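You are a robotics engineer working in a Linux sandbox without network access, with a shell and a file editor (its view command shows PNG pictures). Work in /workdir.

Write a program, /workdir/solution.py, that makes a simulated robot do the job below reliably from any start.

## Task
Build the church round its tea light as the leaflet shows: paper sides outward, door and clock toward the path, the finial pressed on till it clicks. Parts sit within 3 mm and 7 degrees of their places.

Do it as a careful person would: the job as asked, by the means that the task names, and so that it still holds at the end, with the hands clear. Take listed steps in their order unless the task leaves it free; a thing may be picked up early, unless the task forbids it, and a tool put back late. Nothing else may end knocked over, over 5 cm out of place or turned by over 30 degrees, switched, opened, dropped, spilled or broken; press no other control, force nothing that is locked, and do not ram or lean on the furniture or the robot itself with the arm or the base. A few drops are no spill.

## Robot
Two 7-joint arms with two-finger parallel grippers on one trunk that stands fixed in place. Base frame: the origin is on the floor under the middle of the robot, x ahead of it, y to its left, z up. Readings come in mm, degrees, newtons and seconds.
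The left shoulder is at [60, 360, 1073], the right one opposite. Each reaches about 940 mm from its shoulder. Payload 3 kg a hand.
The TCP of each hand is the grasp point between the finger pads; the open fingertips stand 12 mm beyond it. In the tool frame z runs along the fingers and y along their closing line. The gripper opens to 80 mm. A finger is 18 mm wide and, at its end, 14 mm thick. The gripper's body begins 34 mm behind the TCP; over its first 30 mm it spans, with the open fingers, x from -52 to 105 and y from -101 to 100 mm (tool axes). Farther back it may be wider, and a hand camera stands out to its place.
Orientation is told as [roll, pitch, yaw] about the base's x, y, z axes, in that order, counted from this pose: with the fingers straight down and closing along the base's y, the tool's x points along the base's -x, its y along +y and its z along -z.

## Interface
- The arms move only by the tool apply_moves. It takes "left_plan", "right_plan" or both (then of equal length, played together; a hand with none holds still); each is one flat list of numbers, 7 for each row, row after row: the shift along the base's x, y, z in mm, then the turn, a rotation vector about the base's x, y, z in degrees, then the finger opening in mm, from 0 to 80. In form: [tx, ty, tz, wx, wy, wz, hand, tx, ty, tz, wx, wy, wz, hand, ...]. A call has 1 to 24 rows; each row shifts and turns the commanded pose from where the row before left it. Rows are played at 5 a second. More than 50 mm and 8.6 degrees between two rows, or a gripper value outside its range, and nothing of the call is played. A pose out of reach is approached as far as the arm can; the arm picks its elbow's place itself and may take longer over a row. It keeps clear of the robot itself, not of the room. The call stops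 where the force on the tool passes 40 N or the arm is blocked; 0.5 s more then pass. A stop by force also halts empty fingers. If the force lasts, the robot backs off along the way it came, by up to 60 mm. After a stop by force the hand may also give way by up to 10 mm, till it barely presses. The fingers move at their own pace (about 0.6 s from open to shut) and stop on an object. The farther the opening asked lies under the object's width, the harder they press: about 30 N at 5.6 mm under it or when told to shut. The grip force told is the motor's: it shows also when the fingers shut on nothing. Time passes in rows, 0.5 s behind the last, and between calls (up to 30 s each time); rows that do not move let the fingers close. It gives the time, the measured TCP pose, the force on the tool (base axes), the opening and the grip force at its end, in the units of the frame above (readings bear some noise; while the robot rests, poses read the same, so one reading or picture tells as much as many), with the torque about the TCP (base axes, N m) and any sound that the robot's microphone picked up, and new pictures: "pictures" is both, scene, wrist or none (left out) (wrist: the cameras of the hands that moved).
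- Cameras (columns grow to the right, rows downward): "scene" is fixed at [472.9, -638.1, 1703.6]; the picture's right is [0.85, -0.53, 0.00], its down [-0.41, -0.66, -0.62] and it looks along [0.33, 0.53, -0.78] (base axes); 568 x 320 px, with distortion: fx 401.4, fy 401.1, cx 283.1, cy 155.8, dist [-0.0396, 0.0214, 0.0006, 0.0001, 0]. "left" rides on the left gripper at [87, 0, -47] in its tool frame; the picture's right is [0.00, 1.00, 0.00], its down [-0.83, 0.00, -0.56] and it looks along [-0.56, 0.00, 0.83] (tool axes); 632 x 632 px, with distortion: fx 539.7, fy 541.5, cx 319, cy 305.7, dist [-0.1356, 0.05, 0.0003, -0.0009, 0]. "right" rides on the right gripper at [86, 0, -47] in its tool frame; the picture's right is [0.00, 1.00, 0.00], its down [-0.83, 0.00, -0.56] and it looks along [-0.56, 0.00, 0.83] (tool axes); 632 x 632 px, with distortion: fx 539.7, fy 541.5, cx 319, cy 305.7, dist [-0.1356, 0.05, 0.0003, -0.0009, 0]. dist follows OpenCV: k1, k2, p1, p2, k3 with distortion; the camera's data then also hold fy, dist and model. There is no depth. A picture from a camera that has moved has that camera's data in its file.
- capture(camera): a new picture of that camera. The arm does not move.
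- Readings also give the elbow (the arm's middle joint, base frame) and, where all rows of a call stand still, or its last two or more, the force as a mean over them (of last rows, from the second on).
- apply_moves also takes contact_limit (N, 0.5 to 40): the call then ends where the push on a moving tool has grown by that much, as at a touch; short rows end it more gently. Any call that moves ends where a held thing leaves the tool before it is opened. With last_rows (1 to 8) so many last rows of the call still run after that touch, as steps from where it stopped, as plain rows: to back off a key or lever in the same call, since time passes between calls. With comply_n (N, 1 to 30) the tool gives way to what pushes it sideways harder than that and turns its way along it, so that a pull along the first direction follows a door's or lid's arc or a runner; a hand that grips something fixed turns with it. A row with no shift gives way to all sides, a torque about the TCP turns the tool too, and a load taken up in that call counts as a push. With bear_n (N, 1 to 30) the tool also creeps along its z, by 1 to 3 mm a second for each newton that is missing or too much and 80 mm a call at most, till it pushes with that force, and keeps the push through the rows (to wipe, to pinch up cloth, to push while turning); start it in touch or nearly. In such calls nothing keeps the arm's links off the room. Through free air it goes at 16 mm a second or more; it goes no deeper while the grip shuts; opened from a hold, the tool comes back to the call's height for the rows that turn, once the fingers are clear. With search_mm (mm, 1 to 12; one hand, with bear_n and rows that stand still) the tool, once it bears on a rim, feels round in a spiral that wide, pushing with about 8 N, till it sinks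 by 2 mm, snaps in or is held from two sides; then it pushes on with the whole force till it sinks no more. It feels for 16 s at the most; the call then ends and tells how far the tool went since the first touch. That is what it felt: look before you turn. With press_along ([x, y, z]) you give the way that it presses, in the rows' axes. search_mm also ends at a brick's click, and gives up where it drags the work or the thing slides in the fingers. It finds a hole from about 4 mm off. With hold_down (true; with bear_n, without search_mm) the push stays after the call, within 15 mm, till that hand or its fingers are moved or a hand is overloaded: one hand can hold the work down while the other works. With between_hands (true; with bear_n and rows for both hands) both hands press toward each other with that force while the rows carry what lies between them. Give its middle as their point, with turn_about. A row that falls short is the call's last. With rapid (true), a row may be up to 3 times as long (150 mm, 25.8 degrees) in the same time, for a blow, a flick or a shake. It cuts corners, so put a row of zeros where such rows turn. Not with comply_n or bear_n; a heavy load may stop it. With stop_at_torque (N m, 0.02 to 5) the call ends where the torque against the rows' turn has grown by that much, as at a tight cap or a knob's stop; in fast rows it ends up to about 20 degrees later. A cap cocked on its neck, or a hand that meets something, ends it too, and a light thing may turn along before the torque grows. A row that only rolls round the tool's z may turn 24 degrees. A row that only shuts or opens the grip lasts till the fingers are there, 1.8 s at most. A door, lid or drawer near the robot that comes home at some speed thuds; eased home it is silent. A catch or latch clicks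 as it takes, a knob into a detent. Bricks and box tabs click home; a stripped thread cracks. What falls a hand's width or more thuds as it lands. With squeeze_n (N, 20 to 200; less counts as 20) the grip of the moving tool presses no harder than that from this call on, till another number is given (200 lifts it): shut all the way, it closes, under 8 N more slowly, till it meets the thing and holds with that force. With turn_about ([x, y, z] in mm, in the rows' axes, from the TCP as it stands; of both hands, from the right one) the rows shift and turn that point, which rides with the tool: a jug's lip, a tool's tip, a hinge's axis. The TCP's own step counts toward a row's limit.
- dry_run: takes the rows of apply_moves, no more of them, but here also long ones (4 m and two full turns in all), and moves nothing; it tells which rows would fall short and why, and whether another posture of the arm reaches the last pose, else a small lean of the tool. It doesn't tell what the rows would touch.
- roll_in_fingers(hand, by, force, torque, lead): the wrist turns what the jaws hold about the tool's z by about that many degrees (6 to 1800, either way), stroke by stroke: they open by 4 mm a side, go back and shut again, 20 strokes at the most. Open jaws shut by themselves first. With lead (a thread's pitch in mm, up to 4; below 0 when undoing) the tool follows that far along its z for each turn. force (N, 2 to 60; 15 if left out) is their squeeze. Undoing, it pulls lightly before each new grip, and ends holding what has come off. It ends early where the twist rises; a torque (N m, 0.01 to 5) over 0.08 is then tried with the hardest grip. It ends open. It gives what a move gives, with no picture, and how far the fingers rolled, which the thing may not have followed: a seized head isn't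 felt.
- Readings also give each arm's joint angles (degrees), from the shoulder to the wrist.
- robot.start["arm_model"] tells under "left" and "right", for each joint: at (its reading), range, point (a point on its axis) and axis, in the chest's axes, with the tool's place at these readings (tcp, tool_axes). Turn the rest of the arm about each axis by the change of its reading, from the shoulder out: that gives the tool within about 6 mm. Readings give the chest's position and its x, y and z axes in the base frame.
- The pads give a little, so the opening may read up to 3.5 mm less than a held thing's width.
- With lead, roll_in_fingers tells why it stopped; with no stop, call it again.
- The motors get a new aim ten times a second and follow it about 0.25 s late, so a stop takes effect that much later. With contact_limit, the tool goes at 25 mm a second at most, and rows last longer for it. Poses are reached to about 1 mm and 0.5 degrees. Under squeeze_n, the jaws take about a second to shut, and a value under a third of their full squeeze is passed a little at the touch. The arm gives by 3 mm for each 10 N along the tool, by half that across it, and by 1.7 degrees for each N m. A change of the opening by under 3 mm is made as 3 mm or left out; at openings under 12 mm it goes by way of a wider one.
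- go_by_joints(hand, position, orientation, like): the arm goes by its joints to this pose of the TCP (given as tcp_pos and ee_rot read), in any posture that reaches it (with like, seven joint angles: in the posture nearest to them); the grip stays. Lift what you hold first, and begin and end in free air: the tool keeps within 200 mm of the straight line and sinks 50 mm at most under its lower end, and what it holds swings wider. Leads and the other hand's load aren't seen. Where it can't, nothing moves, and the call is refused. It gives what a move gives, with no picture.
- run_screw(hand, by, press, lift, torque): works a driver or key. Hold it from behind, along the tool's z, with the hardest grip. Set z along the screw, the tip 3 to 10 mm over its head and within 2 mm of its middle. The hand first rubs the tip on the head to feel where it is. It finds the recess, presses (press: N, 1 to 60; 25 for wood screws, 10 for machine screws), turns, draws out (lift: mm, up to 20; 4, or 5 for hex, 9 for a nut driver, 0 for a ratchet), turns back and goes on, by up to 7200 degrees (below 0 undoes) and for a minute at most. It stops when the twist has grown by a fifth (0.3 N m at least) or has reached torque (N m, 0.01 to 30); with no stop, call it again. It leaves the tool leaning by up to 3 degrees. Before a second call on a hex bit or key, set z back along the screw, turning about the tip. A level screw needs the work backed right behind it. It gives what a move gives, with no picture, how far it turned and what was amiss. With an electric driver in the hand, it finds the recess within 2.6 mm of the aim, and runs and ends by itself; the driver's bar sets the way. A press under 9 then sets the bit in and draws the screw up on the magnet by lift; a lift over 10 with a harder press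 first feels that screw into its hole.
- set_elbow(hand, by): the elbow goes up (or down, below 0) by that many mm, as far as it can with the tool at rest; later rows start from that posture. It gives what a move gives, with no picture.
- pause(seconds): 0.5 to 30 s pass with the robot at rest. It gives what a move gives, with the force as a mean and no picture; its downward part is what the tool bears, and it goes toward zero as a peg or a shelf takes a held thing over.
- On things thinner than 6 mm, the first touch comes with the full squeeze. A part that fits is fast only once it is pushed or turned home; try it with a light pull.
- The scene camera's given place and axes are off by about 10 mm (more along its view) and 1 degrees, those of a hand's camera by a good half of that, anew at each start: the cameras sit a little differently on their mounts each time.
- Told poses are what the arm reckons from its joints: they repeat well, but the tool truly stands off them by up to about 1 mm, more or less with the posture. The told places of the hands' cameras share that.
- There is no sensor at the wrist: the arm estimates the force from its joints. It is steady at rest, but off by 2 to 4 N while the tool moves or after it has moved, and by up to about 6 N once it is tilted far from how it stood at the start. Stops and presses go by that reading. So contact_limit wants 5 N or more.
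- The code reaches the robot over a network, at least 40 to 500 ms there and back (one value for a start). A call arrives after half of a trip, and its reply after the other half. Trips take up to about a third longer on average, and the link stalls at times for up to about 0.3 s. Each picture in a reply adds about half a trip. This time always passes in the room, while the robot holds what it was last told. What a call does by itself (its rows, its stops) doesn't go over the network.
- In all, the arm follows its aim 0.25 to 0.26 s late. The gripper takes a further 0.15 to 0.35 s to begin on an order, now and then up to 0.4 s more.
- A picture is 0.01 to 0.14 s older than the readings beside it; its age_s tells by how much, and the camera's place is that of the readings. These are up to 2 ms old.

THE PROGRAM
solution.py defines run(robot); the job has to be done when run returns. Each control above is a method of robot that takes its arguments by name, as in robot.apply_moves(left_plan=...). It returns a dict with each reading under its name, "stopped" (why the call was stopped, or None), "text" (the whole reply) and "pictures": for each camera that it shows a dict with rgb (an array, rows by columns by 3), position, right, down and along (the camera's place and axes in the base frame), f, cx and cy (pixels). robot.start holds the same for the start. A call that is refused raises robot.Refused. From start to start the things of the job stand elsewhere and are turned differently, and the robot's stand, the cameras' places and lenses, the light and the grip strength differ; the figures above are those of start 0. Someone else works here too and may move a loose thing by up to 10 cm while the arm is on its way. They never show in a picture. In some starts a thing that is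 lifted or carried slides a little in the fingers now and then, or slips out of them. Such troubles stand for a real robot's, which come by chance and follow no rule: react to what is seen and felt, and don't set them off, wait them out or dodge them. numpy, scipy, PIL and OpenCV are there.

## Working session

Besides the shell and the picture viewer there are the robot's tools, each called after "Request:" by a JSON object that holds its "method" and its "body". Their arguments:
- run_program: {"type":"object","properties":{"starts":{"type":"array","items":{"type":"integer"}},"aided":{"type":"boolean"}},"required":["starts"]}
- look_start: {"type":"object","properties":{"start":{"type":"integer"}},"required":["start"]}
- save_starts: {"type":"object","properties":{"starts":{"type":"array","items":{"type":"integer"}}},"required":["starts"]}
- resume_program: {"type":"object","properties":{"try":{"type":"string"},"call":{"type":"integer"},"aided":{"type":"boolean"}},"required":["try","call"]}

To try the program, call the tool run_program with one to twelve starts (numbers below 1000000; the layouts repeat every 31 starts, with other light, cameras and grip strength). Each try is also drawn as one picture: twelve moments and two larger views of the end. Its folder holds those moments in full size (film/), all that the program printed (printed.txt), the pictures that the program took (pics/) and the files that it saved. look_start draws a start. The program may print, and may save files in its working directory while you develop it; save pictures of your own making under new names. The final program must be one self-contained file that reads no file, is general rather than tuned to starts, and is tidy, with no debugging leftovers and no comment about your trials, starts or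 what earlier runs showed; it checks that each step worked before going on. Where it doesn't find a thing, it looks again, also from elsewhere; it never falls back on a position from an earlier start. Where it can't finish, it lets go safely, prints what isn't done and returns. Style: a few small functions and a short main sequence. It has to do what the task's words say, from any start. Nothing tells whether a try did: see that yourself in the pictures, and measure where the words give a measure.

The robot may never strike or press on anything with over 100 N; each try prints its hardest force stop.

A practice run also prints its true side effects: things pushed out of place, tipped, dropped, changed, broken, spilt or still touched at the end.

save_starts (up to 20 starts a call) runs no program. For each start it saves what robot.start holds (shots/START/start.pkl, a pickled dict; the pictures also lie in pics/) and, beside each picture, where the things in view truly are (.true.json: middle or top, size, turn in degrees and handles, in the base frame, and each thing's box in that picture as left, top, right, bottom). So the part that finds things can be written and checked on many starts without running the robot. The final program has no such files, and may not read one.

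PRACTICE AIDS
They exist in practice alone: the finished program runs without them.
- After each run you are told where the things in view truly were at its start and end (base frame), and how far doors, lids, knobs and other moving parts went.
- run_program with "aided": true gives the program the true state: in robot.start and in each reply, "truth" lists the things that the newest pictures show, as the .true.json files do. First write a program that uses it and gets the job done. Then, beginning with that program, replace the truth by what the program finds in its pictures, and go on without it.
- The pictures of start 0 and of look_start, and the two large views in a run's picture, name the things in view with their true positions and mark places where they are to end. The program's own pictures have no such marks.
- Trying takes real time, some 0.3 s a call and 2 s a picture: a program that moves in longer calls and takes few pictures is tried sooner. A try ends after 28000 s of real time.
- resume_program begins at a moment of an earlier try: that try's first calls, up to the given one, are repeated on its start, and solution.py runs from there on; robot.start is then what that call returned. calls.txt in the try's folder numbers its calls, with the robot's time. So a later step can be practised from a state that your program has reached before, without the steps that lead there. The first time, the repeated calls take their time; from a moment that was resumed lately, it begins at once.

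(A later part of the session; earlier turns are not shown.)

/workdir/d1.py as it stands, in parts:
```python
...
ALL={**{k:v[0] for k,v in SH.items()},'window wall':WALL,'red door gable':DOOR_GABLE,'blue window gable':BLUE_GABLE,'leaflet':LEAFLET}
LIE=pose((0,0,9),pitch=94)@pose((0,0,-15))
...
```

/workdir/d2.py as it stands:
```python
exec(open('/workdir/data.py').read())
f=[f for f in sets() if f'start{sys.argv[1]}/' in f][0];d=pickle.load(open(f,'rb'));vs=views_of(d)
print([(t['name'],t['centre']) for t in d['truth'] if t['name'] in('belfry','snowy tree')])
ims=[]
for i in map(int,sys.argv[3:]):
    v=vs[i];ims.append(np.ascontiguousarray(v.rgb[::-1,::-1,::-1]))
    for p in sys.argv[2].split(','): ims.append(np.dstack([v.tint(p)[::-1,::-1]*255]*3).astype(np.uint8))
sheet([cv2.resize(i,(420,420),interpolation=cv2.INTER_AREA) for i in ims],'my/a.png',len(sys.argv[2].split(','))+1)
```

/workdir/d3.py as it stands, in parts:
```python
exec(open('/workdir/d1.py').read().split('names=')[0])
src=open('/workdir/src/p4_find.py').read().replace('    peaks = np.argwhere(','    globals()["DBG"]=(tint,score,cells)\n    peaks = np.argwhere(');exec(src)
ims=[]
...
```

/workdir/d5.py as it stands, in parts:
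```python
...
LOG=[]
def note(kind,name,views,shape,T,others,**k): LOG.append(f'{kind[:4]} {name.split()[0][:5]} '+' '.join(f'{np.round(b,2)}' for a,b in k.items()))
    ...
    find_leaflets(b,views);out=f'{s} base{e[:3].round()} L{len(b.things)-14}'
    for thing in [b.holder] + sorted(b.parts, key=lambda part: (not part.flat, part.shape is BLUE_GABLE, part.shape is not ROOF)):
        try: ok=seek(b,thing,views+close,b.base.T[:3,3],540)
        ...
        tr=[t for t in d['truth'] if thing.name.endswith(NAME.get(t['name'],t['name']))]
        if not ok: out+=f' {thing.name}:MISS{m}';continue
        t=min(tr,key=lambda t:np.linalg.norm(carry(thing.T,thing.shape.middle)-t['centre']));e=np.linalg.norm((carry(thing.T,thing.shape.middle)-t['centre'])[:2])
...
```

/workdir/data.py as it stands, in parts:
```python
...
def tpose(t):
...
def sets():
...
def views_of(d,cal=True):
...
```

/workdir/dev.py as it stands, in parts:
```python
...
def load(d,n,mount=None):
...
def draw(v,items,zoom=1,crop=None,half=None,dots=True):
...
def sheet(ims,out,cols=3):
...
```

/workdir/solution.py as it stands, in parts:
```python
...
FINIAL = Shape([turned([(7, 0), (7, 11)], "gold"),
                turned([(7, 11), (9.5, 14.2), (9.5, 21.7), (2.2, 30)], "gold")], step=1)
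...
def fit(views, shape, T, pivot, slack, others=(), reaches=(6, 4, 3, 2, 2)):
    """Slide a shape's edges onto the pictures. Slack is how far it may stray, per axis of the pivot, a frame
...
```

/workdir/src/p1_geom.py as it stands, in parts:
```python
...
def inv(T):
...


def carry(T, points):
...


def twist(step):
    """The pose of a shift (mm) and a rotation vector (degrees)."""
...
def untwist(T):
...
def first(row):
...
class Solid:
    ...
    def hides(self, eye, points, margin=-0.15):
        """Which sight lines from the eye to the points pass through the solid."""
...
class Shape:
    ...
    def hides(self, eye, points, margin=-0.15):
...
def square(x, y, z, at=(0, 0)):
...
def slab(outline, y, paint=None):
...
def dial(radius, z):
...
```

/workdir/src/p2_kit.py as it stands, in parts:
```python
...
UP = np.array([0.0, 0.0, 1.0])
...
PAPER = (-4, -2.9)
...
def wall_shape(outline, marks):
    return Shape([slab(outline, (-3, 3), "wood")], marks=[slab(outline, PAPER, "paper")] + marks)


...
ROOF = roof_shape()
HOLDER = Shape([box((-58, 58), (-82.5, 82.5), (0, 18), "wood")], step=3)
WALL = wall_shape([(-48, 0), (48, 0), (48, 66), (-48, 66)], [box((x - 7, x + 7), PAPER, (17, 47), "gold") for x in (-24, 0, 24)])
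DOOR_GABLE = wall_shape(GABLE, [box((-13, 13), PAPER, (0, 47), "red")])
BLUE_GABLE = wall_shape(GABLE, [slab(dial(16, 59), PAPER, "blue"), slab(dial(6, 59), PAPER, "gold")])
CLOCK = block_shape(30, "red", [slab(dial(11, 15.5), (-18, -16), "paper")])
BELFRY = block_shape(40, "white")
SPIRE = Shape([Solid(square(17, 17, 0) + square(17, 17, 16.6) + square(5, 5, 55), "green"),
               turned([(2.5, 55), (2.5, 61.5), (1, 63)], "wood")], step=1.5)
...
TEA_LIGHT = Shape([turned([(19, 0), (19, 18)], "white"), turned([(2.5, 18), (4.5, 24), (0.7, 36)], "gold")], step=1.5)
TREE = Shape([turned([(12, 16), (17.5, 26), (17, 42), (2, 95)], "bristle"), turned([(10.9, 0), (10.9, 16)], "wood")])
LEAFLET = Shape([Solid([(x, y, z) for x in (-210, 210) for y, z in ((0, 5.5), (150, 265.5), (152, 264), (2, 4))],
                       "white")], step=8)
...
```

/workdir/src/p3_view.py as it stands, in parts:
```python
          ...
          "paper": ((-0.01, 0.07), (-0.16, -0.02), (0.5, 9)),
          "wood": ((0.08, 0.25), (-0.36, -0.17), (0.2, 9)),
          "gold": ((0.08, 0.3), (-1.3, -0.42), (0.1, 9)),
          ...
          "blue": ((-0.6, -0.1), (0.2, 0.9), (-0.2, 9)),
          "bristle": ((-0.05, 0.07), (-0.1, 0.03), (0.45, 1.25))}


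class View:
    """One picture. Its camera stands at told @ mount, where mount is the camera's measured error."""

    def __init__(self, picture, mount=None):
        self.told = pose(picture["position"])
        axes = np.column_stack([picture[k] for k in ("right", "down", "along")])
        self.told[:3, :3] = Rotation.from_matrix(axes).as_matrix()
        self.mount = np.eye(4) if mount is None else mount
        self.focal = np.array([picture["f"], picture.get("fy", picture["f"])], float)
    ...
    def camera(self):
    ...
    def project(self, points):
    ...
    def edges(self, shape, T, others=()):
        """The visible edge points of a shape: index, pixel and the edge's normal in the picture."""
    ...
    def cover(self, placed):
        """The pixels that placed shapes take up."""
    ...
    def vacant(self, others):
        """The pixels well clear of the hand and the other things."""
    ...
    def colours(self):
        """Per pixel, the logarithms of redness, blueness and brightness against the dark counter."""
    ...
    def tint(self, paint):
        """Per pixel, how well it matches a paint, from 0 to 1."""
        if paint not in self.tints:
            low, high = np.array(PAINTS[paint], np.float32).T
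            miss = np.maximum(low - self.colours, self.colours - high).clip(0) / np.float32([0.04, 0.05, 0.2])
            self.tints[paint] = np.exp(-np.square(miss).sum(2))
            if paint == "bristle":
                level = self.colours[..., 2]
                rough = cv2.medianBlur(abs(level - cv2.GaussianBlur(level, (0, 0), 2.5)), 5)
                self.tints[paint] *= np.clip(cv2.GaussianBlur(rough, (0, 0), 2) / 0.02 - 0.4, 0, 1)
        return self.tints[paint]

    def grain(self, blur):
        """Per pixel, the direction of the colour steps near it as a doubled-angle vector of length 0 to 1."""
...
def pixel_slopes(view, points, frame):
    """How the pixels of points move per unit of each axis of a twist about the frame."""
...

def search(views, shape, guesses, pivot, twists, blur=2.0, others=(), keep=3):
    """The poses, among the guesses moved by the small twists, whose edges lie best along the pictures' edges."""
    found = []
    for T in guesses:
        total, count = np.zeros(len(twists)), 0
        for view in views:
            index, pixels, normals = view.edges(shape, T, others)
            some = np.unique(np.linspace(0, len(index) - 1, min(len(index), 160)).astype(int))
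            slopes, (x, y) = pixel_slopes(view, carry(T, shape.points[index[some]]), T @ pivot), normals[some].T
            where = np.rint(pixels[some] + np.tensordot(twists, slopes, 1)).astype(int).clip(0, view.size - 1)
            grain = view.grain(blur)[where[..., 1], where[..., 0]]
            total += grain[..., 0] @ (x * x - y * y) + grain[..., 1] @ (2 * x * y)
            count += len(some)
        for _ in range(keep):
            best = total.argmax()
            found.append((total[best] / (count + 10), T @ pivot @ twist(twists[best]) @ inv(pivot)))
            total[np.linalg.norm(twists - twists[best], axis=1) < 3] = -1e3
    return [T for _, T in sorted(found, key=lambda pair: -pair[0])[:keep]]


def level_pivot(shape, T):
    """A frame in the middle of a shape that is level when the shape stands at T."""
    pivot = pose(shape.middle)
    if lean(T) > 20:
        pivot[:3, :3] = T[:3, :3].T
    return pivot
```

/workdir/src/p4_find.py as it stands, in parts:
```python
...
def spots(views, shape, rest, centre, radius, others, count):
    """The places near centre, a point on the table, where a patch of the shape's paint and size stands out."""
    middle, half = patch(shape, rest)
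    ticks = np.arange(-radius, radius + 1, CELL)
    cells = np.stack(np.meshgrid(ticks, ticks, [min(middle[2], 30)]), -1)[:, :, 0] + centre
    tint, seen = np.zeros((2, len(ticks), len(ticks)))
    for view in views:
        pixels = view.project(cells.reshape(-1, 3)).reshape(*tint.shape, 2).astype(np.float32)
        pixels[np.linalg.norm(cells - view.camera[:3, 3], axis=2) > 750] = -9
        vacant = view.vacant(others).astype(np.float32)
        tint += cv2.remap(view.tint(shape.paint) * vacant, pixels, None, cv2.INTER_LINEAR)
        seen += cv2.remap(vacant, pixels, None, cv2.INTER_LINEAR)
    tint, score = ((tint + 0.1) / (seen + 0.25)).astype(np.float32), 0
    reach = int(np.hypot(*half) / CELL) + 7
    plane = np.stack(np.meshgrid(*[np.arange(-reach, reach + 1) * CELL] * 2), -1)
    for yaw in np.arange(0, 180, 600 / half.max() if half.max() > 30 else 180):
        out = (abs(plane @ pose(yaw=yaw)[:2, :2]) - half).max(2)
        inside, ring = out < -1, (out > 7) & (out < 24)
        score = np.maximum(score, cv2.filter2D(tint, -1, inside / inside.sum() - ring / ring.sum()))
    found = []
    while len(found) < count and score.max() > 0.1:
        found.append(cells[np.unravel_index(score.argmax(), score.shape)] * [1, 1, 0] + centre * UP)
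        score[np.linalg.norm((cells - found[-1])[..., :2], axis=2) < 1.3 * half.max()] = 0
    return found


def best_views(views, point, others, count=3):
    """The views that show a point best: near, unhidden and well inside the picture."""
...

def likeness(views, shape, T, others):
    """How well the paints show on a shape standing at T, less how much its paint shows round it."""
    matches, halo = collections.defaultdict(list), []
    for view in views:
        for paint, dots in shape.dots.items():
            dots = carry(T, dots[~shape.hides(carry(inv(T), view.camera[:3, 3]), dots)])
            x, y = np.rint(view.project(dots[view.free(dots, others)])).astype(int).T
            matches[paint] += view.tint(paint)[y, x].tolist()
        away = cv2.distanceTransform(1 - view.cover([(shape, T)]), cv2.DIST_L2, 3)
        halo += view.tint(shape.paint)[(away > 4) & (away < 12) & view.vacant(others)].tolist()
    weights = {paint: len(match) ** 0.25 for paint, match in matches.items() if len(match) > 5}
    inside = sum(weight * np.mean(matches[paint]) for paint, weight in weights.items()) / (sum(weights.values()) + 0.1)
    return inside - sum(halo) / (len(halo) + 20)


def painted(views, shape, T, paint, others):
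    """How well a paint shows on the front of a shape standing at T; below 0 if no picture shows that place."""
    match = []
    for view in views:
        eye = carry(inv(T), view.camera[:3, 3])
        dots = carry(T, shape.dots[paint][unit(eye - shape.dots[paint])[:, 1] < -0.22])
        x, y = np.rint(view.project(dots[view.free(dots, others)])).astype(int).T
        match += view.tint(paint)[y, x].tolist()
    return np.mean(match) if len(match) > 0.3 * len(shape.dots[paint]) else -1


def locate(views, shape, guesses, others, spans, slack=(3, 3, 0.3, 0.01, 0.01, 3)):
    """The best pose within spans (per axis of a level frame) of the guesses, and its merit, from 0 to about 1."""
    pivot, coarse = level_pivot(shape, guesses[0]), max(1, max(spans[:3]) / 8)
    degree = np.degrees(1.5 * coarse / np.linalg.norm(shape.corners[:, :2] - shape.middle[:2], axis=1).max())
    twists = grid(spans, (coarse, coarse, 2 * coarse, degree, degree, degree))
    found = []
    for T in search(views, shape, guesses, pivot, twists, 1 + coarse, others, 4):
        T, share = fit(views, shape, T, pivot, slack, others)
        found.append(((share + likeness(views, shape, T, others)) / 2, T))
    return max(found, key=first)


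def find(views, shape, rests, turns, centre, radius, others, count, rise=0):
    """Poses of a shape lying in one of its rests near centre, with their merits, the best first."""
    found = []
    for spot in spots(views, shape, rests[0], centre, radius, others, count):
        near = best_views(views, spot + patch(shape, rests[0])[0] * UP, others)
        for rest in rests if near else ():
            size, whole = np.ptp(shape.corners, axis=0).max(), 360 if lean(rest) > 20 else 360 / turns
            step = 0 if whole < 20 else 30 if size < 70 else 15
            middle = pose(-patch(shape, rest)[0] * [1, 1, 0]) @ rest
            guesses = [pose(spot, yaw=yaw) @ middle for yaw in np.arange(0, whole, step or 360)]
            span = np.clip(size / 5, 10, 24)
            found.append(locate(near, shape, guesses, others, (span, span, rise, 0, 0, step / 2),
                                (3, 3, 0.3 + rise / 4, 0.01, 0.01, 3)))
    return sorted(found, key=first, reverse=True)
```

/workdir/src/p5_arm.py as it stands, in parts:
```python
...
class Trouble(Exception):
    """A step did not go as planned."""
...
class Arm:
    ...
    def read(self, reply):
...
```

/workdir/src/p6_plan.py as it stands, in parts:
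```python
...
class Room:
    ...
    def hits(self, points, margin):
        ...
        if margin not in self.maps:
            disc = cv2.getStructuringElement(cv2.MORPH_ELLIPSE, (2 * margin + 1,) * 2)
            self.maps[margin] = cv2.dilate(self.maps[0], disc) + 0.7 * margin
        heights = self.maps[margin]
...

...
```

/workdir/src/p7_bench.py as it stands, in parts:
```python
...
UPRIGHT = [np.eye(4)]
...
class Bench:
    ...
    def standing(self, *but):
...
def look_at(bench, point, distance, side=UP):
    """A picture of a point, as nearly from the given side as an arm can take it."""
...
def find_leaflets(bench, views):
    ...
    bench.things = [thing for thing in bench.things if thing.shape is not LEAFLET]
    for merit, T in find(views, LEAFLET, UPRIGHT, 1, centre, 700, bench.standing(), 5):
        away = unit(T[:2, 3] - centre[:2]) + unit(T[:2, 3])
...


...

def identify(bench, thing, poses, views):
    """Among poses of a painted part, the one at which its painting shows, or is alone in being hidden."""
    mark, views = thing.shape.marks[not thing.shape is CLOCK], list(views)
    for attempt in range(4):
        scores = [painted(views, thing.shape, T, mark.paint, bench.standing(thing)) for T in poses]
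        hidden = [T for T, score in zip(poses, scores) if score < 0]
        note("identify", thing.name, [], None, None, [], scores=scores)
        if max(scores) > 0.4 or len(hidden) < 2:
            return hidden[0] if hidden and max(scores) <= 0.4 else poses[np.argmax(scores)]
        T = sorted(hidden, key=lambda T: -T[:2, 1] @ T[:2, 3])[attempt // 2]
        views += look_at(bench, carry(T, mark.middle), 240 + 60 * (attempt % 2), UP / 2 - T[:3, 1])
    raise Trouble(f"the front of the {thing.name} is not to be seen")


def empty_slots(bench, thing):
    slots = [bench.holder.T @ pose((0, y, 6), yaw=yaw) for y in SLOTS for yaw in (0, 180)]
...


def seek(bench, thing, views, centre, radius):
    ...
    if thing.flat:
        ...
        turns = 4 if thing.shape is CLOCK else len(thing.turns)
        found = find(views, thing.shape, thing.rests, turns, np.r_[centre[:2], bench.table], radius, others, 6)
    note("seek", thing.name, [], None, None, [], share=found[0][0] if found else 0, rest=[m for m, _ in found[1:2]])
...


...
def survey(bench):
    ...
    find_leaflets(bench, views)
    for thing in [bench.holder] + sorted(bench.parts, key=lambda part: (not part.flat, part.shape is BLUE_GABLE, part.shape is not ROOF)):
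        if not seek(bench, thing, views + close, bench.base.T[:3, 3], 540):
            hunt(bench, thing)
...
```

```bash
cd /workdir && cat > d6.py <<'E'
exec(open('/workdir/d1.py').read().split('names=')[0])
ims=[]
for a in sys.argv[1:]:
    s,k=a.split(':');n=[n for n in ALL if k in n][0];f=[f for f in sets() if f'start{s}/' in f][0];d=pickle.load(open(f,'rb'));vs=[v for v in views_of(d) if v.kind!=48]
    others=[(ALL[t['name']],tpose(t)) for t in d['truth'] if t['name'] in ALL and t['name']!=n]
    t=[t for t in d['truth'] if t['name']==n][0];T=tpose(t);sh=ALL[n];c=carry(T,sh.middle)
    near=best_views(vs,c,others);m,T2=locate(near,sh,[T],others,(4,4,0,0,0,0))
    print(a,t['tilt'],[(v.hand,v.kind) for v in near],round(m,2),untwist(inv(T)@T2).round(1),[np.round([fit([v],sh,T2,level_pivot(sh,T2),(3,3,.3,.01,.01,3),others)[1],likeness([v],sh,T2,others)],2) for v in near],spots(vs,sh,LIE if sh is FINIAL else np.eye(4),np.r_[c[:2],910],100,others,1)[0][:2]-c[:2])
    for v in (near+near+near)[:3]: ims.append(draw(v,[(sh,T2)],4,c,120))
sheet(ims,'my/a.png',6)
E
python3 d6.py 33:finial 34:finial 35:finial 36:finial 37:finial 38:finial 46:finial 52:clock
```

```text
33:finial 94 [('right', 28), ('right', 8), ('right', 'cal')] 0.79 [-0.4 -1.2  1.6  2.  -0.   0.1] [array([0.92, 0.84]), array([0.79, 0.87]), array([0.86, 0.67])] [ 0. -4.]
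34:finial 94 [('right', 28), ('left', 'cal')] 0.82 [ 0.3  0.3 -0.4  0.3 -0.   0. ] [array([0.85, 0.92]), array([0.86, 0.63])] [4. 0.]
35:finial 94 [('right', 28), ('left', 'cal'), ('right', 'cal')] 0.75 [-0.2  0.5  0.5  0.4 -0.   0. ] [array([0.7 , 0.85]), array([0.85, 0.64]), array([0., 0.])] [0. 0.]
36:finial 94 [('right', 28), ('left', 'cal'), ('right', 8)] 0.72 [ 0.1 -1.6 -2.   0.7  0.   0. ] [array([0.57, 0.79]), array([0.77, 0.67]), array([0.65, 0.84])] [ 0. -4.]
37:finial 94 [('right', 28), ('right', 8), ('left', 'cal')] 0.71 [-0.2 -0.9  0.1 -0.3 -0.  -0. ] [array([0.65, 0.73]), array([0.66, 0.77]), array([0.72, 0.7 ])] [ 4. -4.]
38:finial 94 [('right', 28), ('right', 'cal'), ('left', 'cal')] 0.67 [ 0.2  1.4 -1.8 -1.1 -0.  -0.1] [array([0.73, 0.8 ]), array([0., 0.]), array([0.76, 0.29])] [4. 0.]
46:finial 94 [('right', 28), ('left', 'cal')] 0.81 [-0.1 -0.8 -2.1 -1.2  0.  -0.1] [array([0.84, 0.91]), array([0.85, 0.6 ])] [ 0. -4.]
52:clock 0 [('right', 28), ('left', 'cal'), ('left', 'cal')] 0.72 [ 0.7 -0.5 -0.4  0.  -0.   0.4] [array([0.87, 0.56]), array([0.85, 0.6 ]), array([0.91, 0.65])] [-4.  4.]
```

View /workdir/my/a.png

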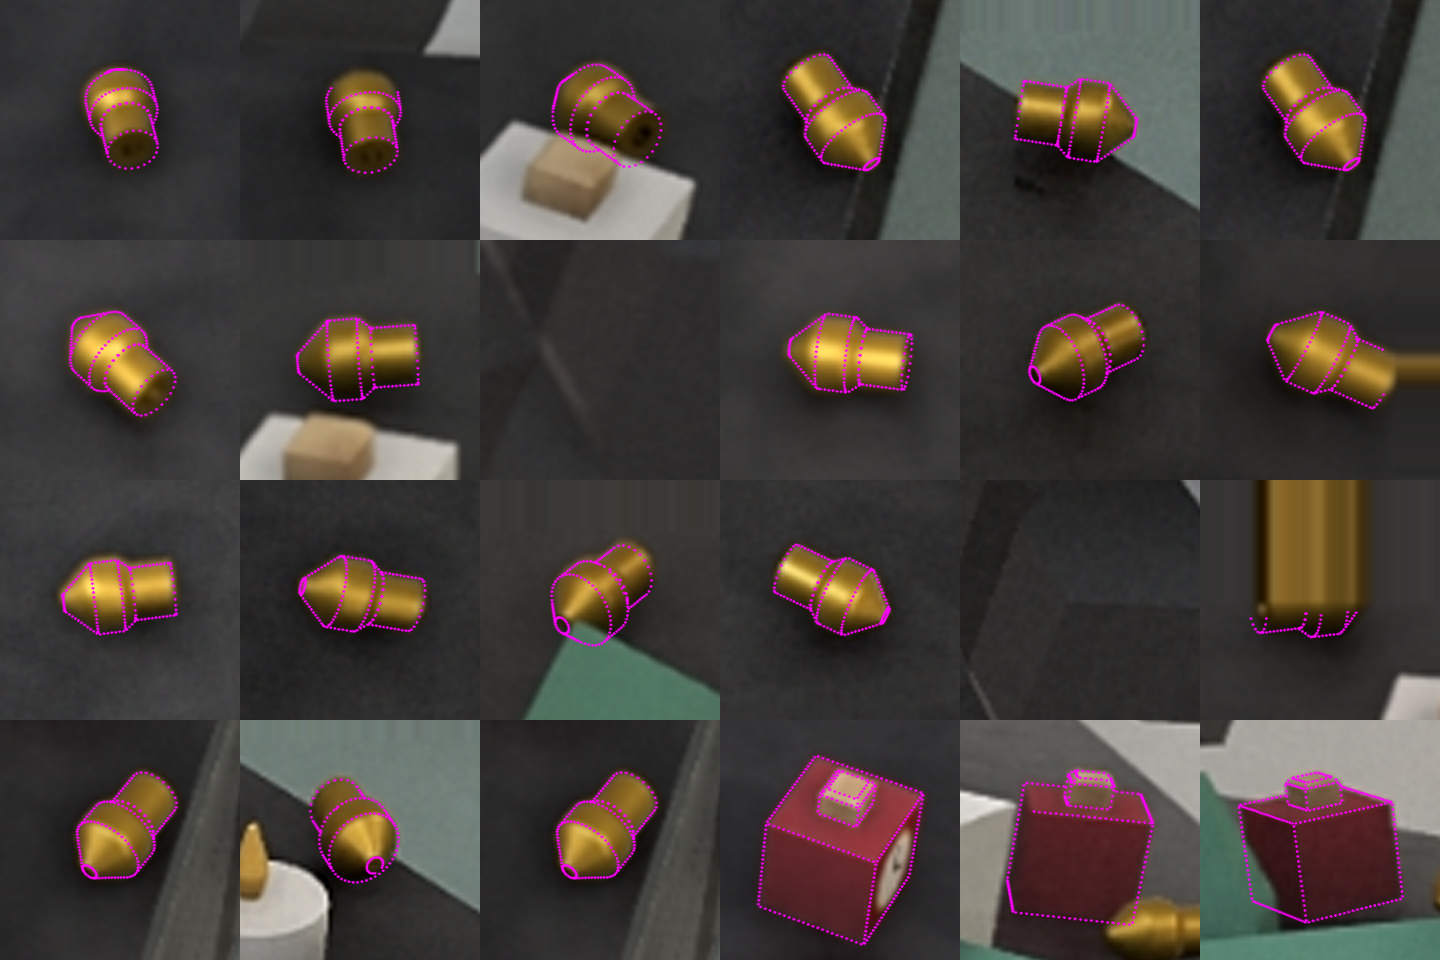

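```bash
cd /workdir && python3 - <<'E'
s=open('src/p3_view.py').read()
a=s.index('def search(');b=s.index('def level_pivot')
s=s[:a]+'''def search(views, shape, guesses, pivot, twists, blur=2.0, others=(), keep=3, paint=False):
    """The poses, among the guesses moved by the small twists, that lie best along the pictures' edges
    and, if asked, on the shape's paint."""
    def sample(view, image, points, T):
        shifts = np.tensordot(twists, pixel_slopes(view, points, T @ pivot), 1)
        where = np.rint(view.project(points) + shifts).astype(int).clip(0, view.size - 1)
        return image[where[..., 1], where[..., 0]]

    found, dots = [], shape.dots[shape.paint]
    for T in guesses:
        total, count = np.zeros(len(twists)), 0
        for view in views:
            index, _, normals = view.edges(shape, T, others)
            some = np.unique(np.linspace(0, len(index) - 1, min(len(index), 160)).astype(int))
            grain, (x, y) = sample(view, view.grain(blur), carry(T, shape.points[index[some]]), T), normals[some].T
            total += grain[..., 0] @ (x * x - y * y) + grain[..., 1] @ (2 * x * y)
            count += len(some)
            if paint:
                total += len(some) * sample(view, view.tint(shape.paint), carry(T, dots[::len(dots) // 60 + 1]), T).mean(1)
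        for _ in range(keep if len(guesses) < 4 else 1):
            best = total.argmax()
            found.append((total[best] / (count + 10), T @ pivot @ twist(twists[best]) @ inv(pivot)))
            total[np.linalg.norm(twists - twists[best], axis=1) < 3] = -1e3
    return [T for _, T in sorted(found, key=first, reverse=True)[:keep]]


'''+s[b:]
s=s.replace('''          "wood": (''','''          "dial": ((-0.02, 0.22), (-0.28, 0.02), (0.3, 9)),
          "wood": (''')
open('src/p3_view.py','w').write(s)
s=open('src/p2_kit.py').read()
s=s.replace('[slab(dial(11, 15.5), (-18, -16), "paper")]','[slab(dial(10, 15.5), (-18, -16), "dial")]')
s=s.replace('marks=[slab(outline, PAPER, "paper")] + marks)','marks=[slab(outline, PAPER, "paper")] + marks)')
s=s.replace('[slab(dial(16, 59), PAPER, "blue"), slab(dial(6, 59), PAPER, "gold")]','[slab(dial(16, 59), PAPER, "blue")]')
open('src/p2_kit.py','w').write(s)
s=open('src/p4_find.py').read()
a=s.index('def likeness(');b=s.index('def painted')
s=s[:a]+'''def likeness(views, shape, T, others):
    """How well the paints show on a shape standing at T, less how much its paint shows round it;
    and the share of it that the best view has in sight."""
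    matches, halo, sight = collections.defaultdict(list), [], 0
    for view in views:
        shown = []
        for paint, dots in shape.dots.items():
            dots = carry(T, dots[~shape.hides(carry(inv(T), view.camera[:3, 3]), dots)])
            free = view.free(dots, others)
            x, y = np.rint(view.project(dots[free])).astype(int).T
            matches[paint] += view.tint(paint)[y, x].tolist()
            shown += free.tolist()
        away, sight = cv2.distanceTransform(1 - view.cover([(shape, T)]), cv2.DIST_L2, 3), max(sight, np.mean(shown))
        halo += view.tint(shape.paint)[(away > 4) & (away < 12) & view.vacant(others)].tolist()
    weights = {paint: len(match) ** 0.25 for paint, match in matches.items() if len(match) > 5}
    inside = sum(weight * np.mean(matches[paint]) for paint, weight in weights.items()) / (sum(weights.values()) + 0.1)
    return inside - sum(halo) / (len(halo) + 20), sight


'''+s[b:]
s=s.replace('''1 + coarse, others, 4):''','''1 + coarse, others, 4, True):''')
s=s.replace('''        found.append(((share + likeness(views, shape, T, others)) / 2, T))
''','''        paint, sight = likeness(views, shape, T, others)
        found.append(((share + paint) / 2 * min(1, sight / (0.1 if shape is LEAFLET else 0.4)), T))
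''')
s=s.replace('''def painted(views, shape, T, paint, others):
    """How well a paint shows on the front of a shape standing at T; below 0 if no picture shows that place."""
    match = []''','''def painted(views, shape, T, others):
    """How well its last mark shows on the front of a shape standing at T; below 0 if no picture shows that place."""
    match, paint = [], shape.marks[-1].paint''')
s=s.replace('1.3 * half.max()] = 0','1.3 * half.max() + 12] = 0')
open('src/p4_find.py','w').write(s)
s=open('src/p7_bench.py').read()
a=s.index('def identify(');b=s.index('def empty_slots')
s=s[:a]+'''def identify(bench, thing, poses, views):
    """Among poses of a painted part, the one at which its painting shows, or the only one not ruled out."""
    for attempt in range(5):
        scores = [painted(views, thing.shape, T, bench.standing(thing)) for T in poses]
        open_ = [T for T, score in zip(poses, scores) if not 0 <= score < 0.15]
        note("identify", thing.name, [], None, None, [], scores=scores)
        if max(scores) > 0.5 or len(open_) < 2:
            return open_[0] if len(open_) == 1 else poses[np.argmax(scores)]
        T = sorted(open_, key=lambda T: -T[:2, 1] @ T[:2, 3])[attempt // 2 % len(open_)]
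        point = carry(T, thing.shape.marks[-1].middle)
        views = views + look_at(bench, point, 240 + 60 * (attempt % 2), UP / 2 - T[:3, 1])
    raise Trouble(f"the front of the {thing.name} is not to be seen")


'''+s[b:]
s=s.replace('''    for thing in [bench.holder] + sorted(bench.parts, key=lambda part: (not part.flat, part.shape is BLUE_GABLE, part.shape is not ROOF)):
''','''    order = [HOLDER, WALL, DOOR_GABLE, BLUE_GABLE, ROOF, SPIRE, BELFRY, TEA_LIGHT, FINIAL, CLOCK, TREE]
    for thing in sorted([bench.holder] + bench.parts, key=lambda thing: order.index(thing.shape)):
''')
open('src/p7_bench.py','w').write(s)
s=open('d5.py').read()
s=s.replace("for thing in [b.holder] + sorted(b.parts, key=lambda part: (not part.flat, part.shape is BLUE_GABLE, part.shape is not ROOF)):","for thing in sorted([b.holder] + b.parts, key=lambda thing: [HOLDER, WALL, DOOR_GABLE, BLUE_GABLE, ROOF, SPIRE, BELFRY, TEA_LIGHT, FINIAL, CLOCK, TREE].index(thing.shape)):")
s=s.replace("{thing.name}:MISS{m}'","{thing.name}:{\"LOOK\" if \"LOOK\" in LOG[-2:] else \"MISS\"}{m}'")
open('d5.py','w').write(s)
E
export OMP_NUM_THREADS=1 OPENBLAS_NUM_THREADS=1; (python3 d5.py 31 32 33 34 35 36 37 38 39 > my/o1.txt 2>&1 &  python3 d5.py 40 41 42 46 48 52 81 50 > my/o2.txt 2>&1; wait); cat my/o1.txt my/o2.txt
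```

```text
31 base[-9.  3. -3.] L2 wal0.71/0.33 fir0.58/ sec0.83/ red0.78/ blu0.87/ roo0.78/0.28 spi0.86/0.34 bel0.64/0.37(ERR 5,-1) tea0.73/0.44 fin0.78/0.5 clo0.81/0.17 fir0.79/0.73 sec0.73/0.22 53s
32 base[ 4. -6.  6.] L2 wal0.69/0.32 fir0.75/ sec0.7/ red0.79/ blu0.87/ roo0.84/0.24 spi0.83/0.34 belfry:MISS0.39/0.31 tea0.81/0.43 fin0.75/0.56 clock block:LOOK0.83/0.23 fir0.74/0.66 sec0.66/0.3 48s
33 base[  1.   0. -15.] L2 wal0.58/0.36 fir0.83/ sec0.92/ red0.85/ blu0.88/ roo0.84/0.27 spi0.8/0.34 bel0.87/0.34 tea0.82/0.33 fin0.83/0.58 clo0.8/0.39 fir0.77/0.69 sec0.69/0.37 45s
34 base[ 4.  3. -3.] L2 wal0.62/0.34 fir0.88/ sec0.93/ red0.87/ blu0.89/ roo0.88/0.31 spi0.87/0.48 bel0.83/0.39 tea0.83/0.41 fin0.8/0.48 clo0.8/0.12 fir0.77/0.49 second tree:MISS0.49/0.26 41s
35 base[-3. -5.  9.] L2 wal0.67/0.34 fir0.85/ sec0.68/ red0.78/ blu0.81/ roo0.79/0.36 spi0.82/0.81 bel0.84/0.3 tea0.79/0.34 fin0.73/0.46(ERR 1,-5) clo0.79/0.44 fir0.77/0.22 second tree:MISS0.22/0.21 45s
36 base[-2. -5.  9.] L2 wal0.57/0.24 fir0.93/ sec0.91/ red0.82/ blu0.69/ roo0.84/0.27 spi0.88/0.88 bel0.84/0.4 tea0.81/0.48 fin0.72/0.46 clo0.81/0.24 fir0.73/0.71 sec0.71/0.5 52s
37 base[-5. -4.  3.] L2 wal0.56/0.28 fir0.71/ sec0.92/ red0.88/ blu0.83/ roo0.8/0.29 spi0.82/0.39 bel0.79/0.35 tea0.78/0.36 fin0.66/0.5(ERR 1,8) clo0.76/0.27 fir0.79/0.71 sec0.71/0.2 46s
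38 base[-5.  3. -1.] L2 wal0.6/0.39 fir0.9/ sec0.83/ red0.83/ blu0.83/ roo0.82/0.36 spi0.84/0.3 bel0.83/0.4 tea0.82/0.38 fin0.67/0.45 clock block:LOOK0.85/0.18 fir0.78/0.75 sec0.75/0.26 49s
39 base[-0.  7.  2.] L2 wal0.66/0.38 fir0.84/ sec0.88/ red0.83/ blu0.84/ roo0.87/0.36 spi0.83/0.25 bel0.85/0.46 tea0.75/0.44 fin0.9/0.63 clo0.8/0.24 fir0.66/0.65 sec0.65/0.51 46s
40 base[-1.  1.  3.] L2 wal0.71/0.26 fir0.82/ sec0.72/ red0.82/ blu0.81/ roo0.72/0.25 spi0.8/0.38 bel0.82/0.43 tea0.79/0.56 fin0.82/0.54 clock block:LOOK0.81/0.42 fir0.71/0.51 sec0.51/0.46 54s
41 base[-0.  9. -2.] L2 wal0.6/0.37 fir0.85/ sec0.85/ red0.73/ blu0.78/ roo0.88/0.36 spi0.88/0.88 bel0.87/0.34 tea0.8/0.36 fin0.89/0.54 clo0.79/0.49 fir0.71/0.67 sec0.67/0.41 49s
42 base[ 2. -6.  6.] L2 wal0.62/0.36 fir0.8/ sec0.54/ red0.56/ blu0.7/ roo0.84/0.24 spi0.81/0.41 bel0.83/0.31 tea0.81/0.49 fin0.82/0.56 clo0.69/0.38 fir0.7/0.7 sec0.69/0.36 45s
46 base[2. 4. 7.] L2 wal0.75/0.19 fir0.78/ sec0.85/ red0.87/ blu0.86/ roo0.85/0.27 spi0.84/0.25 bel0.85/0.38 tea0.84/0.47 fin0.8/0.52 clock block:LOOK0.79/0.4 fir0.72/0.7 sec0.7/0.22 43s
48 base[ 9. -0. -3.] L2 wal0.63/0.25 fir0.82/ sec0.93/ red0.85/ blu0.81/ roo0.86/0.29 spi0.84/0.8 bel0.84/0.56 tea0.82/0.37 fin0.75/0.56 clock block:LOOK0.84/0.17 fir0.68/0.64 sec0.64/0.28 45s
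50 base[-3.  4. -5.] L2 wal0.83/0.23 fir0.89/ second window wall:LOOK0.89/ red0.93/ blu0.89/ roo0.84/0.31 spi0.78/0.37 belfry:MISS0.43/0.36 tea0.84/0.47 fin0.76/0.53 clo0.8/0.27 fir0.82/0.8 sec0.8/0.37 76s
52 base[-2. -2.  7.] L2 wal0.75/0.17 fir0.87/ sec0.82/ red0.89/ blu0.87/ roo0.76/0.3 spi0.76/0.37 bel0.83/0.46 tea0.86/0.37 fin0.64/0.45(ERR 4,-139) clo0.76/0.29 fir0.84/0.69 sec0.69/0.24 49s
81 base[6. 0. 3.] L2 wal0.83/0.37 fir0.86/ second window wall:LOOK0.86/ red0.95/ blu0.91/ roo0.82/0.35 spi0.79/0.34 belfry:MISS0.45/0.43 tea0.8/0.47 fin0.77/0.55 clock block:LOOK0.78/0.3 fir0.83/0.79 sec0.79/0.4 66s
```

```bash
cd /workdir && sed -i 's/likeness(\[v\],sh,T2,others)\]/likeness([v],sh,T2,others)[0]]/' d6.py && python3 d6.py 32:belfry 50:belfry 81:belfry 31:belfry 52:finial 35:tree
```

```text
32:belfry 0 [('right', 28), ('right', 8), ('left', 'cal')] 0.85 [ 1.2  2.8  0.1 -0.   0.   0.6] [array([0.94, 0.76]), array([0.96, 0.77]), array([0.9, 0.8])] [72. 72.]
50:belfry 0 [('right', 88), ('right', 68), ('right', 'cal')] 0.79 [ 1.3  0.6  0.3  0.  -0.  -0.1] [array([0.87, 0.82]), array([0.86, 0.81]), array([0.82, 0.4 ])] [-4. 16.]
81:belfry 0 [('right', 88), ('right', 68)] 0.87 [-0.4  2.  -0.4  0.  -0.  -0. ] [array([0.86, 0.84]), array([0.94, 0.84])] [-4. 20.]
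31:belfry 0 [('right', 28), ('left', 'cal'), ('right', 8)] 0.85 [ 3.   0.5  0.7  0.  -0.  -0.4] [array([0.96, 0.84]), array([0.97, 0.75]), array([0.89, 0.8 ])] [-8. 12.]
52:finial 94 [('right', 28), ('right', 'cal'), ('left', 'cal')] 0.75 [-0.   0.1 -0.8 -1.1 -0.  -0.1] [array([0.78, 0.77]), array([0.73, 0.62]), array([0.75, 0.7 ])] [ 0. -4.]
35:tree 0 [('left', 28), ('right', 'cal'), ('left', 8)] 0.68 [-0.2  1.2 -0.   0.   0.   0.6] [array([0.83, 0.72]), array([0.59, 0.16]), array([0.83, 0.69])] [-100.   12.]
```

View /workdir/my/a.png

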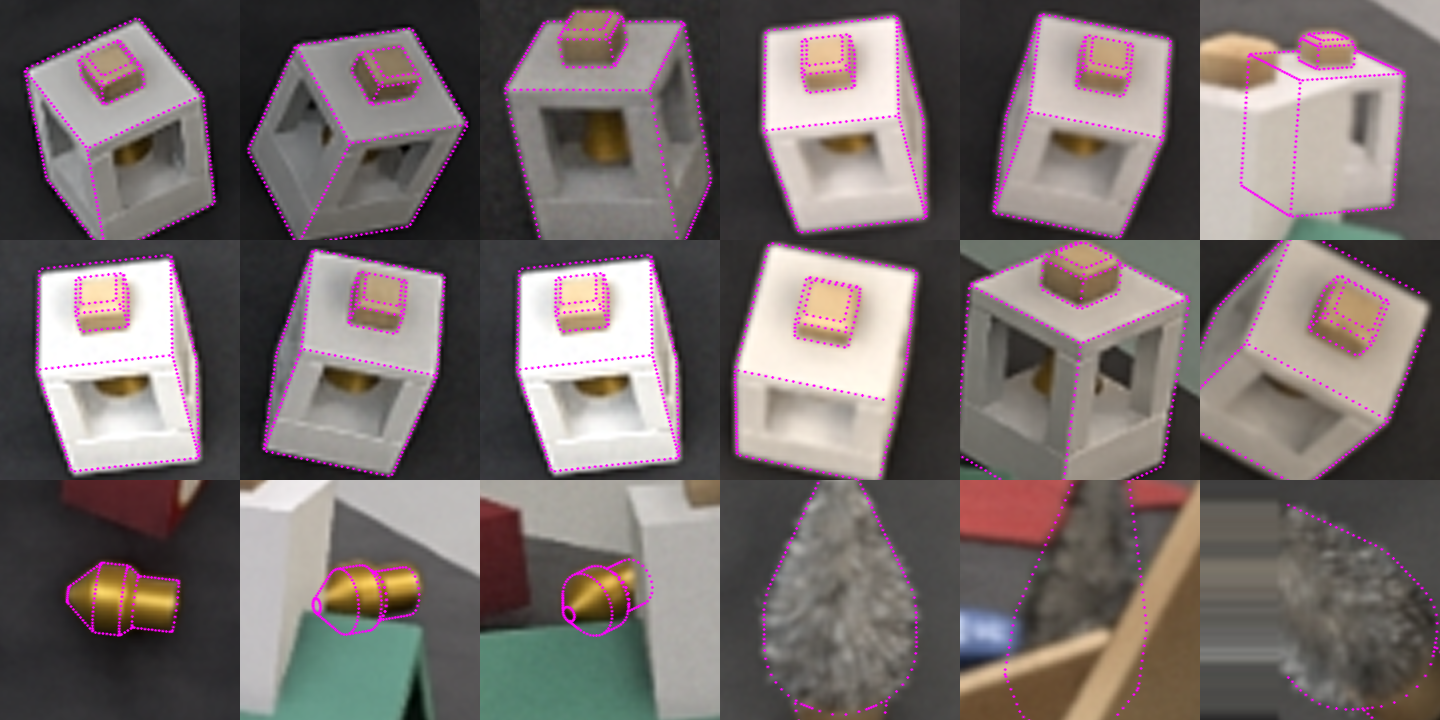

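```bash
cd /workdir && python3 - <<'E'
s=open('src/p4_find.py').read()
s=s.replace('''    tint, score = ((tint + 0.1) / (seen + 0.25)).astype(np.float32), 0
''','''    tint = cv2.morphologyEx(((tint + 0.1) / (seen + 0.25)).astype(np.float32), cv2.MORPH_CLOSE, np.ones((4, 4)))
    score = 0
''').replace('np.ones((4, 4))','np.ones((5, 5))')
s=s.replace("span = np.clip(size / 5, 10, 24)","span = np.clip(size / 2.5, 10, 24)")
s=s.replace('''def find(views, shape, rests, turns, centre, radius, others, count, rise=0):
    """Poses of a shape lying in one of its rests near centre, with their merits, the best first."""
    found = []
    for spot in spots(views, shape, rests[0], centre, radius, others, count):
''','''def find(views, shape, rests, turns, centre, radius, others, count, enough=0.72, rise=0):
    """Poses of a shape lying in one of its rests near centre, with their merits, the best first."""
    found = []
    for spot in spots(views, shape, rests[0], centre, radius, others, count):
        if found and max(map(first, found)) > enough:
            break
''')
s=s.replace('''    for T in search(views, shape, guesses, pivot, twists, 1 + coarse, others, 4, True):''','''    for T in search(views, shape, guesses, pivot, twists, 1 + coarse, others, 6 if shape is FINIAL else 4, True):''')
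open('src/p4_find.py','w').write(s)
s=open('src/p7_bench.py').read()
s=s.replace("centre, 700, bench.standing(), 5)","centre, 700, bench.standing(), 5, 1)")
s=s.replace("radius, others, 6)","radius, others, 9)")
open('src/p7_bench.py','w').write(s)
E
export OMP_NUM_THREADS=1 OPENBLAS_NUM_THREADS=1; (python3 d5.py 31 32 33 34 35 36 37 38 39 > my/o1.txt 2>&1 &  python3 d5.py 40 41 42 46 48 52 81 50 > my/o2.txt 2>&1; wait); cat my/o1.txt my/o2.txt | sed 's/\/ / /g'
```

```text
31 base[-9.  3. -3.] L2 wal0.71/0.27 fir0.58 sec0.83 red0.78 blu0.87 roo0.78 spi0.86 bel0.85/0.3 tea0.73 fin0.78/0.53 clo0.8 fir0.78/0.22 second tree:MISS0.22/0.22 39s
32 base[ 4. -6.  6.] L2 wal0.69/0.32 fir0.75 sec0.7 red0.79 blu0.87 roo0.84 spi0.84 bel0.85/0.35 tea0.81 fin0.75/0.56 clock block:LOOK0.83 fir0.74/0.66 sec0.66/0.31 34s
33 base[  1.   0. -15.] L2 wal0.59/0.36 fir0.83 sec0.92 red0.85 blu0.88 roo0.84 spi0.8 bel0.87/0.34 tea0.83 fin0.83/0.58 clo0.8 fir0.77 sec0.69/0.27 36s
34 base[ 4.  3. -3.] L2 wal0.62/0.27 fir0.88 sec0.93 red0.87 blu0.89 roo0.88 spi0.87 bel0.83 tea0.83 fin0.8/0.54 clo0.8 fir0.77 sec0.72 34s
35 base[-3. -5.  9.] L2 wal0.67/0.34 fir0.85 sec0.68 red0.78 blu0.81 roo0.79 spi0.81 bel0.83/0.29 tea0.79 fin0.75/0.48 clo0.79 fir0.77 sec0.66/0.34 34s
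36 base[-2. -5.  9.] L2 wal0.57/0.24 fir0.93 sec0.91 red0.82 blu0.69 roo0.84 spi0.88 bel0.84/0.29 tea0.81 fin0.72/0.46 clo0.81 fir0.71/0.52 sec0.52/0.44(ERR 381,0) 38s
37 base[-5. -4.  3.] L2 wal0.55/0.43 fir0.71 sec0.93 red0.88 blu0.83 roo0.8 spi0.82 bel0.8/0.3 tea0.74 fin0.71/0.5 clo0.76 fir0.79 sec0.71/0.31 52s
38 base[-5.  3. -1.] L2 wal0.58/0.36 fir0.9 sec0.82 red0.83 blu0.82 roo0.82 spi0.84 bel0.85/0.3 tea0.82 fin0.68/0.45 clock block:LOOK0.85 fir0.84 sec0.75/0.27 42s
39 base[-0.  7.  2.] L2 wal0.66/0.38 fir0.84 sec0.88 red0.83 blu0.84 roo0.87 spi0.83 bel0.85/0.32 tea0.78 fin0.9/0.64 clo0.8 fir0.66/0.66 sec0.66/0.53 38s
40 base[-1.  1.  3.] L2 wal0.71/0.26 fir0.82 sec0.72 red0.82 blu0.81 roo0.72/0.26 spi0.8 bel0.82 tea0.79 fin0.82/0.54 clock block:LOOK0.8 fir0.71/0.43 sec0.51/0.43 53s
41 base[-0.  9. -2.] L2 wal0.6/0.37 fir0.85 sec0.85 red0.73 blu0.78 roo0.88 spi0.88 bel0.87/0.34 tea0.8 fin0.89/0.56 clo0.79 fir0.73 second tree:MISS0.47/0.29 36s
42 base[ 2. -6.  6.] L2 wal0.66/0.34 fir0.8 sec0.5 red0.56 blu0.7 roo0.84 spi0.8 bel0.84 tea0.8 fin0.82/0.55 clo0.69/0.41 fir0.71/0.7 sec0.7/0.3 45s
46 base[2. 4. 7.] L2 wal0.75 fir0.78 sec0.85 red0.87 blu0.86 roo0.85 spi0.84 bel0.85/0.28 tea0.84 fin0.8/0.54 clock block:LOOK0.81 fir0.72/0.7 sec0.7/0.28 37s
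48 base[ 9. -0. -3.] L2 wal0.63/0.26 fir0.82 sec0.93 red0.85 blu0.81 roo0.86 spi0.85 bel0.84/0.32 tea0.82 fin0.76/0.55 clock block:LOOK0.84 fir0.67/0.64 sec0.64/0.28 36s
50 base[-3.  4. -5.] L2 wal0.83 fir0.89 second window wall:LOOK0.89 red0.93 blu0.89 roo0.84 spi0.78 bel0.8/0.32 tea0.84 fin0.76/0.54 clo0.8 fir0.8 sec0.82 67s
52 base[-2. -2.  7.] L2 wal0.75 fir0.87 sec0.82 red0.89 blu0.87 roo0.76 spi0.76 bel0.72/0.36 tea0.86 fin0.62/0.46(ERR 4,-135) clo0.76 fir0.85 sec0.69/0.43 40s
81 base[6. 0. 3.] L2 wal0.83 fir0.86 second window wall:LOOK0.86 red0.95 blu0.91 roo0.82 spi0.76 bel0.86/0.33 tea0.8 fin0.78/0.55 clock block:LOOK0.81 fir0.79 sec0.83 66s
```

```bash
cd /workdir && python3 - <<'E'
s=open('src/p3_view.py').read()
s=s.replace('''            self.tints[paint] = np.exp(-np.square(miss).sum(2))
            if paint == "bristle":
                level = self.colours[..., 2]
                rough = cv2.medianBlur(abs(level - cv2.GaussianBlur(level, (0, 0), 2.5)), 5)
                self.tints[paint] *= np.clip(cv2.GaussianBlur(rough, (0, 0), 2) / 0.02 - 0.4, 0, 1)
''','''            match = np.exp(-np.square(miss).sum(2))
            if paint == "bristle":
                level = self.colours[..., 2]
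                rough = cv2.medianBlur(abs(level - cv2.GaussianBlur(level, (0, 0), 2.5)), 5)
                match *= np.clip(cv2.GaussianBlur(rough, (0, 0), 3) / 0.016 - 0.4, 0, 1)
                match = cv2.morphologyEx(cv2.medianBlur(match, 5), cv2.MORPH_OPEN, disc(6))
            self.tints[paint] = match
''')
s=s.replace('"bristle": ((-0.05, 0.07), (-0.1, 0.03), (0.45, 1.25))','"bristle": ((-0.05, 0.07), (-0.1, 0.03), (0.35, 1.25))')
s=s.replace('''class View:''','''def disc(radius):
    return cv2.getStructuringElement(cv2.MORPH_ELLIPSE, (2 * radius + 1,) * 2)


class View:''')
open('src/p3_view.py','w').write(s)
s=open('src/p6_plan.py').read()
s=s.replace('''            disc = cv2.getStructuringElement(cv2.MORPH_ELLIPSE, (2 * margin + 1,) * 2)
            self.maps[margin] = cv2.dilate(self.maps[0], disc) + 0.7 * margin''','''            self.maps[margin] = cv2.dilate(self.maps[0], disc(margin)) + 0.7 * margin''')
open('src/p6_plan.py','w').write(s)
E
cat > d7.py <<'E'
exec(open('/workdir/d1.py').read().split('names=')[0])
for f in sets():
    s=int(f.split('start')[1].split('/')[0]);d=pickle.load(open(f,'rb'));vs=[v for v in views_of(d) if v.kind!=48 or s%31==19]
    others=[(ALL[t['name']],tpose(t)) for t in d['truth'] if t['name'] in ALL and t['name'] not in('snowy tree','leaflet')]
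    r=find(vs,TREE,UPRIGHT,24,d['base'][:3,3],540,others,7,1);tr=[t for t in d['truth'] if t['name']=='snowy tree']
    print(s,*[f'{m:.2f}'+(lambda e:f'({e[0]:.1f},{e[1]:.1f})' if np.linalg.norm(e)<10 else f'x{T[0,3]:.0f},{T[1,3]:.0f}')(min((T[:2,3]-t['centre'][:2] for t in tr),key=np.linalg.norm)) for m,T in r[:4]])
E
python3 d7.py
```

```text
31 0.74(0.7,0.7) 0.21x930,-131 0.20x373,54 0.17x942,-247
32 0.65(-2.3,-2.1) 0.29x374,44 0.28x931,-254 0.21x935,-166
33 0.73(0.1,-0.6) 0.26x913,447 0.26x385,37 0.22x968,-203
34 0.72(0.4,0.2) 0.71(3.2,1.9) 0.31x921,451 0.23x919,-167
35 0.74(1.2,0.4) 0.26x1022,359 0.20x912,-111 0.18x903,-1
36 0.65(-0.0,-0.0) 0.17x389,37 0.16x866,11 0.16x913,-215
37 0.75(0.7,-0.8) 0.68(0.8,-1.0) 0.18x391,39 0.17x941,41
38 0.82(1.0,0.1) 0.73(0.8,-0.5) 0.23x389,36 0.23x917,-244
39 0.50(-0.7,-0.1) 0.18x921,531 0.18x959,44 0.15x898,-171
40 0.65(-0.2,-1.7) 0.18x971,-143 0.18x971,-30 0.18x886,465
41 0.66(-0.5,-0.1) 0.28x905,448 0.25x388,36 0.23x1019,-218
42 0.68(-1.3,-0.8) 0.64(-1.1,-0.6) 0.24x386,38 0.22x863,-43
46 0.66(0.9,-0.9) 0.24x991,-247 0.23x991,-247 0.21x946,104
48 0.56(0.0,-2.6) 0.25x978,423 0.19x960,-130 0.18x982,-21
50 0.83(-0.2,-1.1) 0.80(0.4,-1.8) 0.24x551,-133 0.24x548,-135
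52 0.83(0.2,-0.3) 0.63(0.2,0.4) 0.30x985,387 0.21x1011,-274
81 0.81(2.0,-1.0) 0.79(2.1,-0.6) 0.30x406,-821 0.24x550,-133
```

```bash
cd /workdir && python3 d2.py 36 bristle 3 4 10 11 && cp my/a.png my/b.png && sed -i "s/'    peaks = np.argwhere(','    globals()\[\"DBG\"\]=(tint,score,cells)\\\\n    peaks = np.argwhere('/'    found = []\\\\n    while','    globals()[\"DBG\"]=(tint,score.copy(),cells)\\\\n    found = []\\\\n    while'/" d3.py && python3 d3.py 36:tree 33:tree 39:tree && python3 -c "
import cv2,numpy as np
a=cv2.imread('my/a.png');b=cv2.imread('my/b.png');b=cv2.resize(b,(int(b.shape[1]*a.shape[0]/b.shape[0]),a.shape[0]),interpolation=cv2.INTER_AREA);cv2.imwrite('my/a.png',np.hstack([a,b]))"
```

```text
[('belfry', [664.0, -340.0, 934.0]), ('snowy tree', [835.0, 271.0, 957.0]), ('snowy tree', [754.0, 313.0, 957.0])]
```

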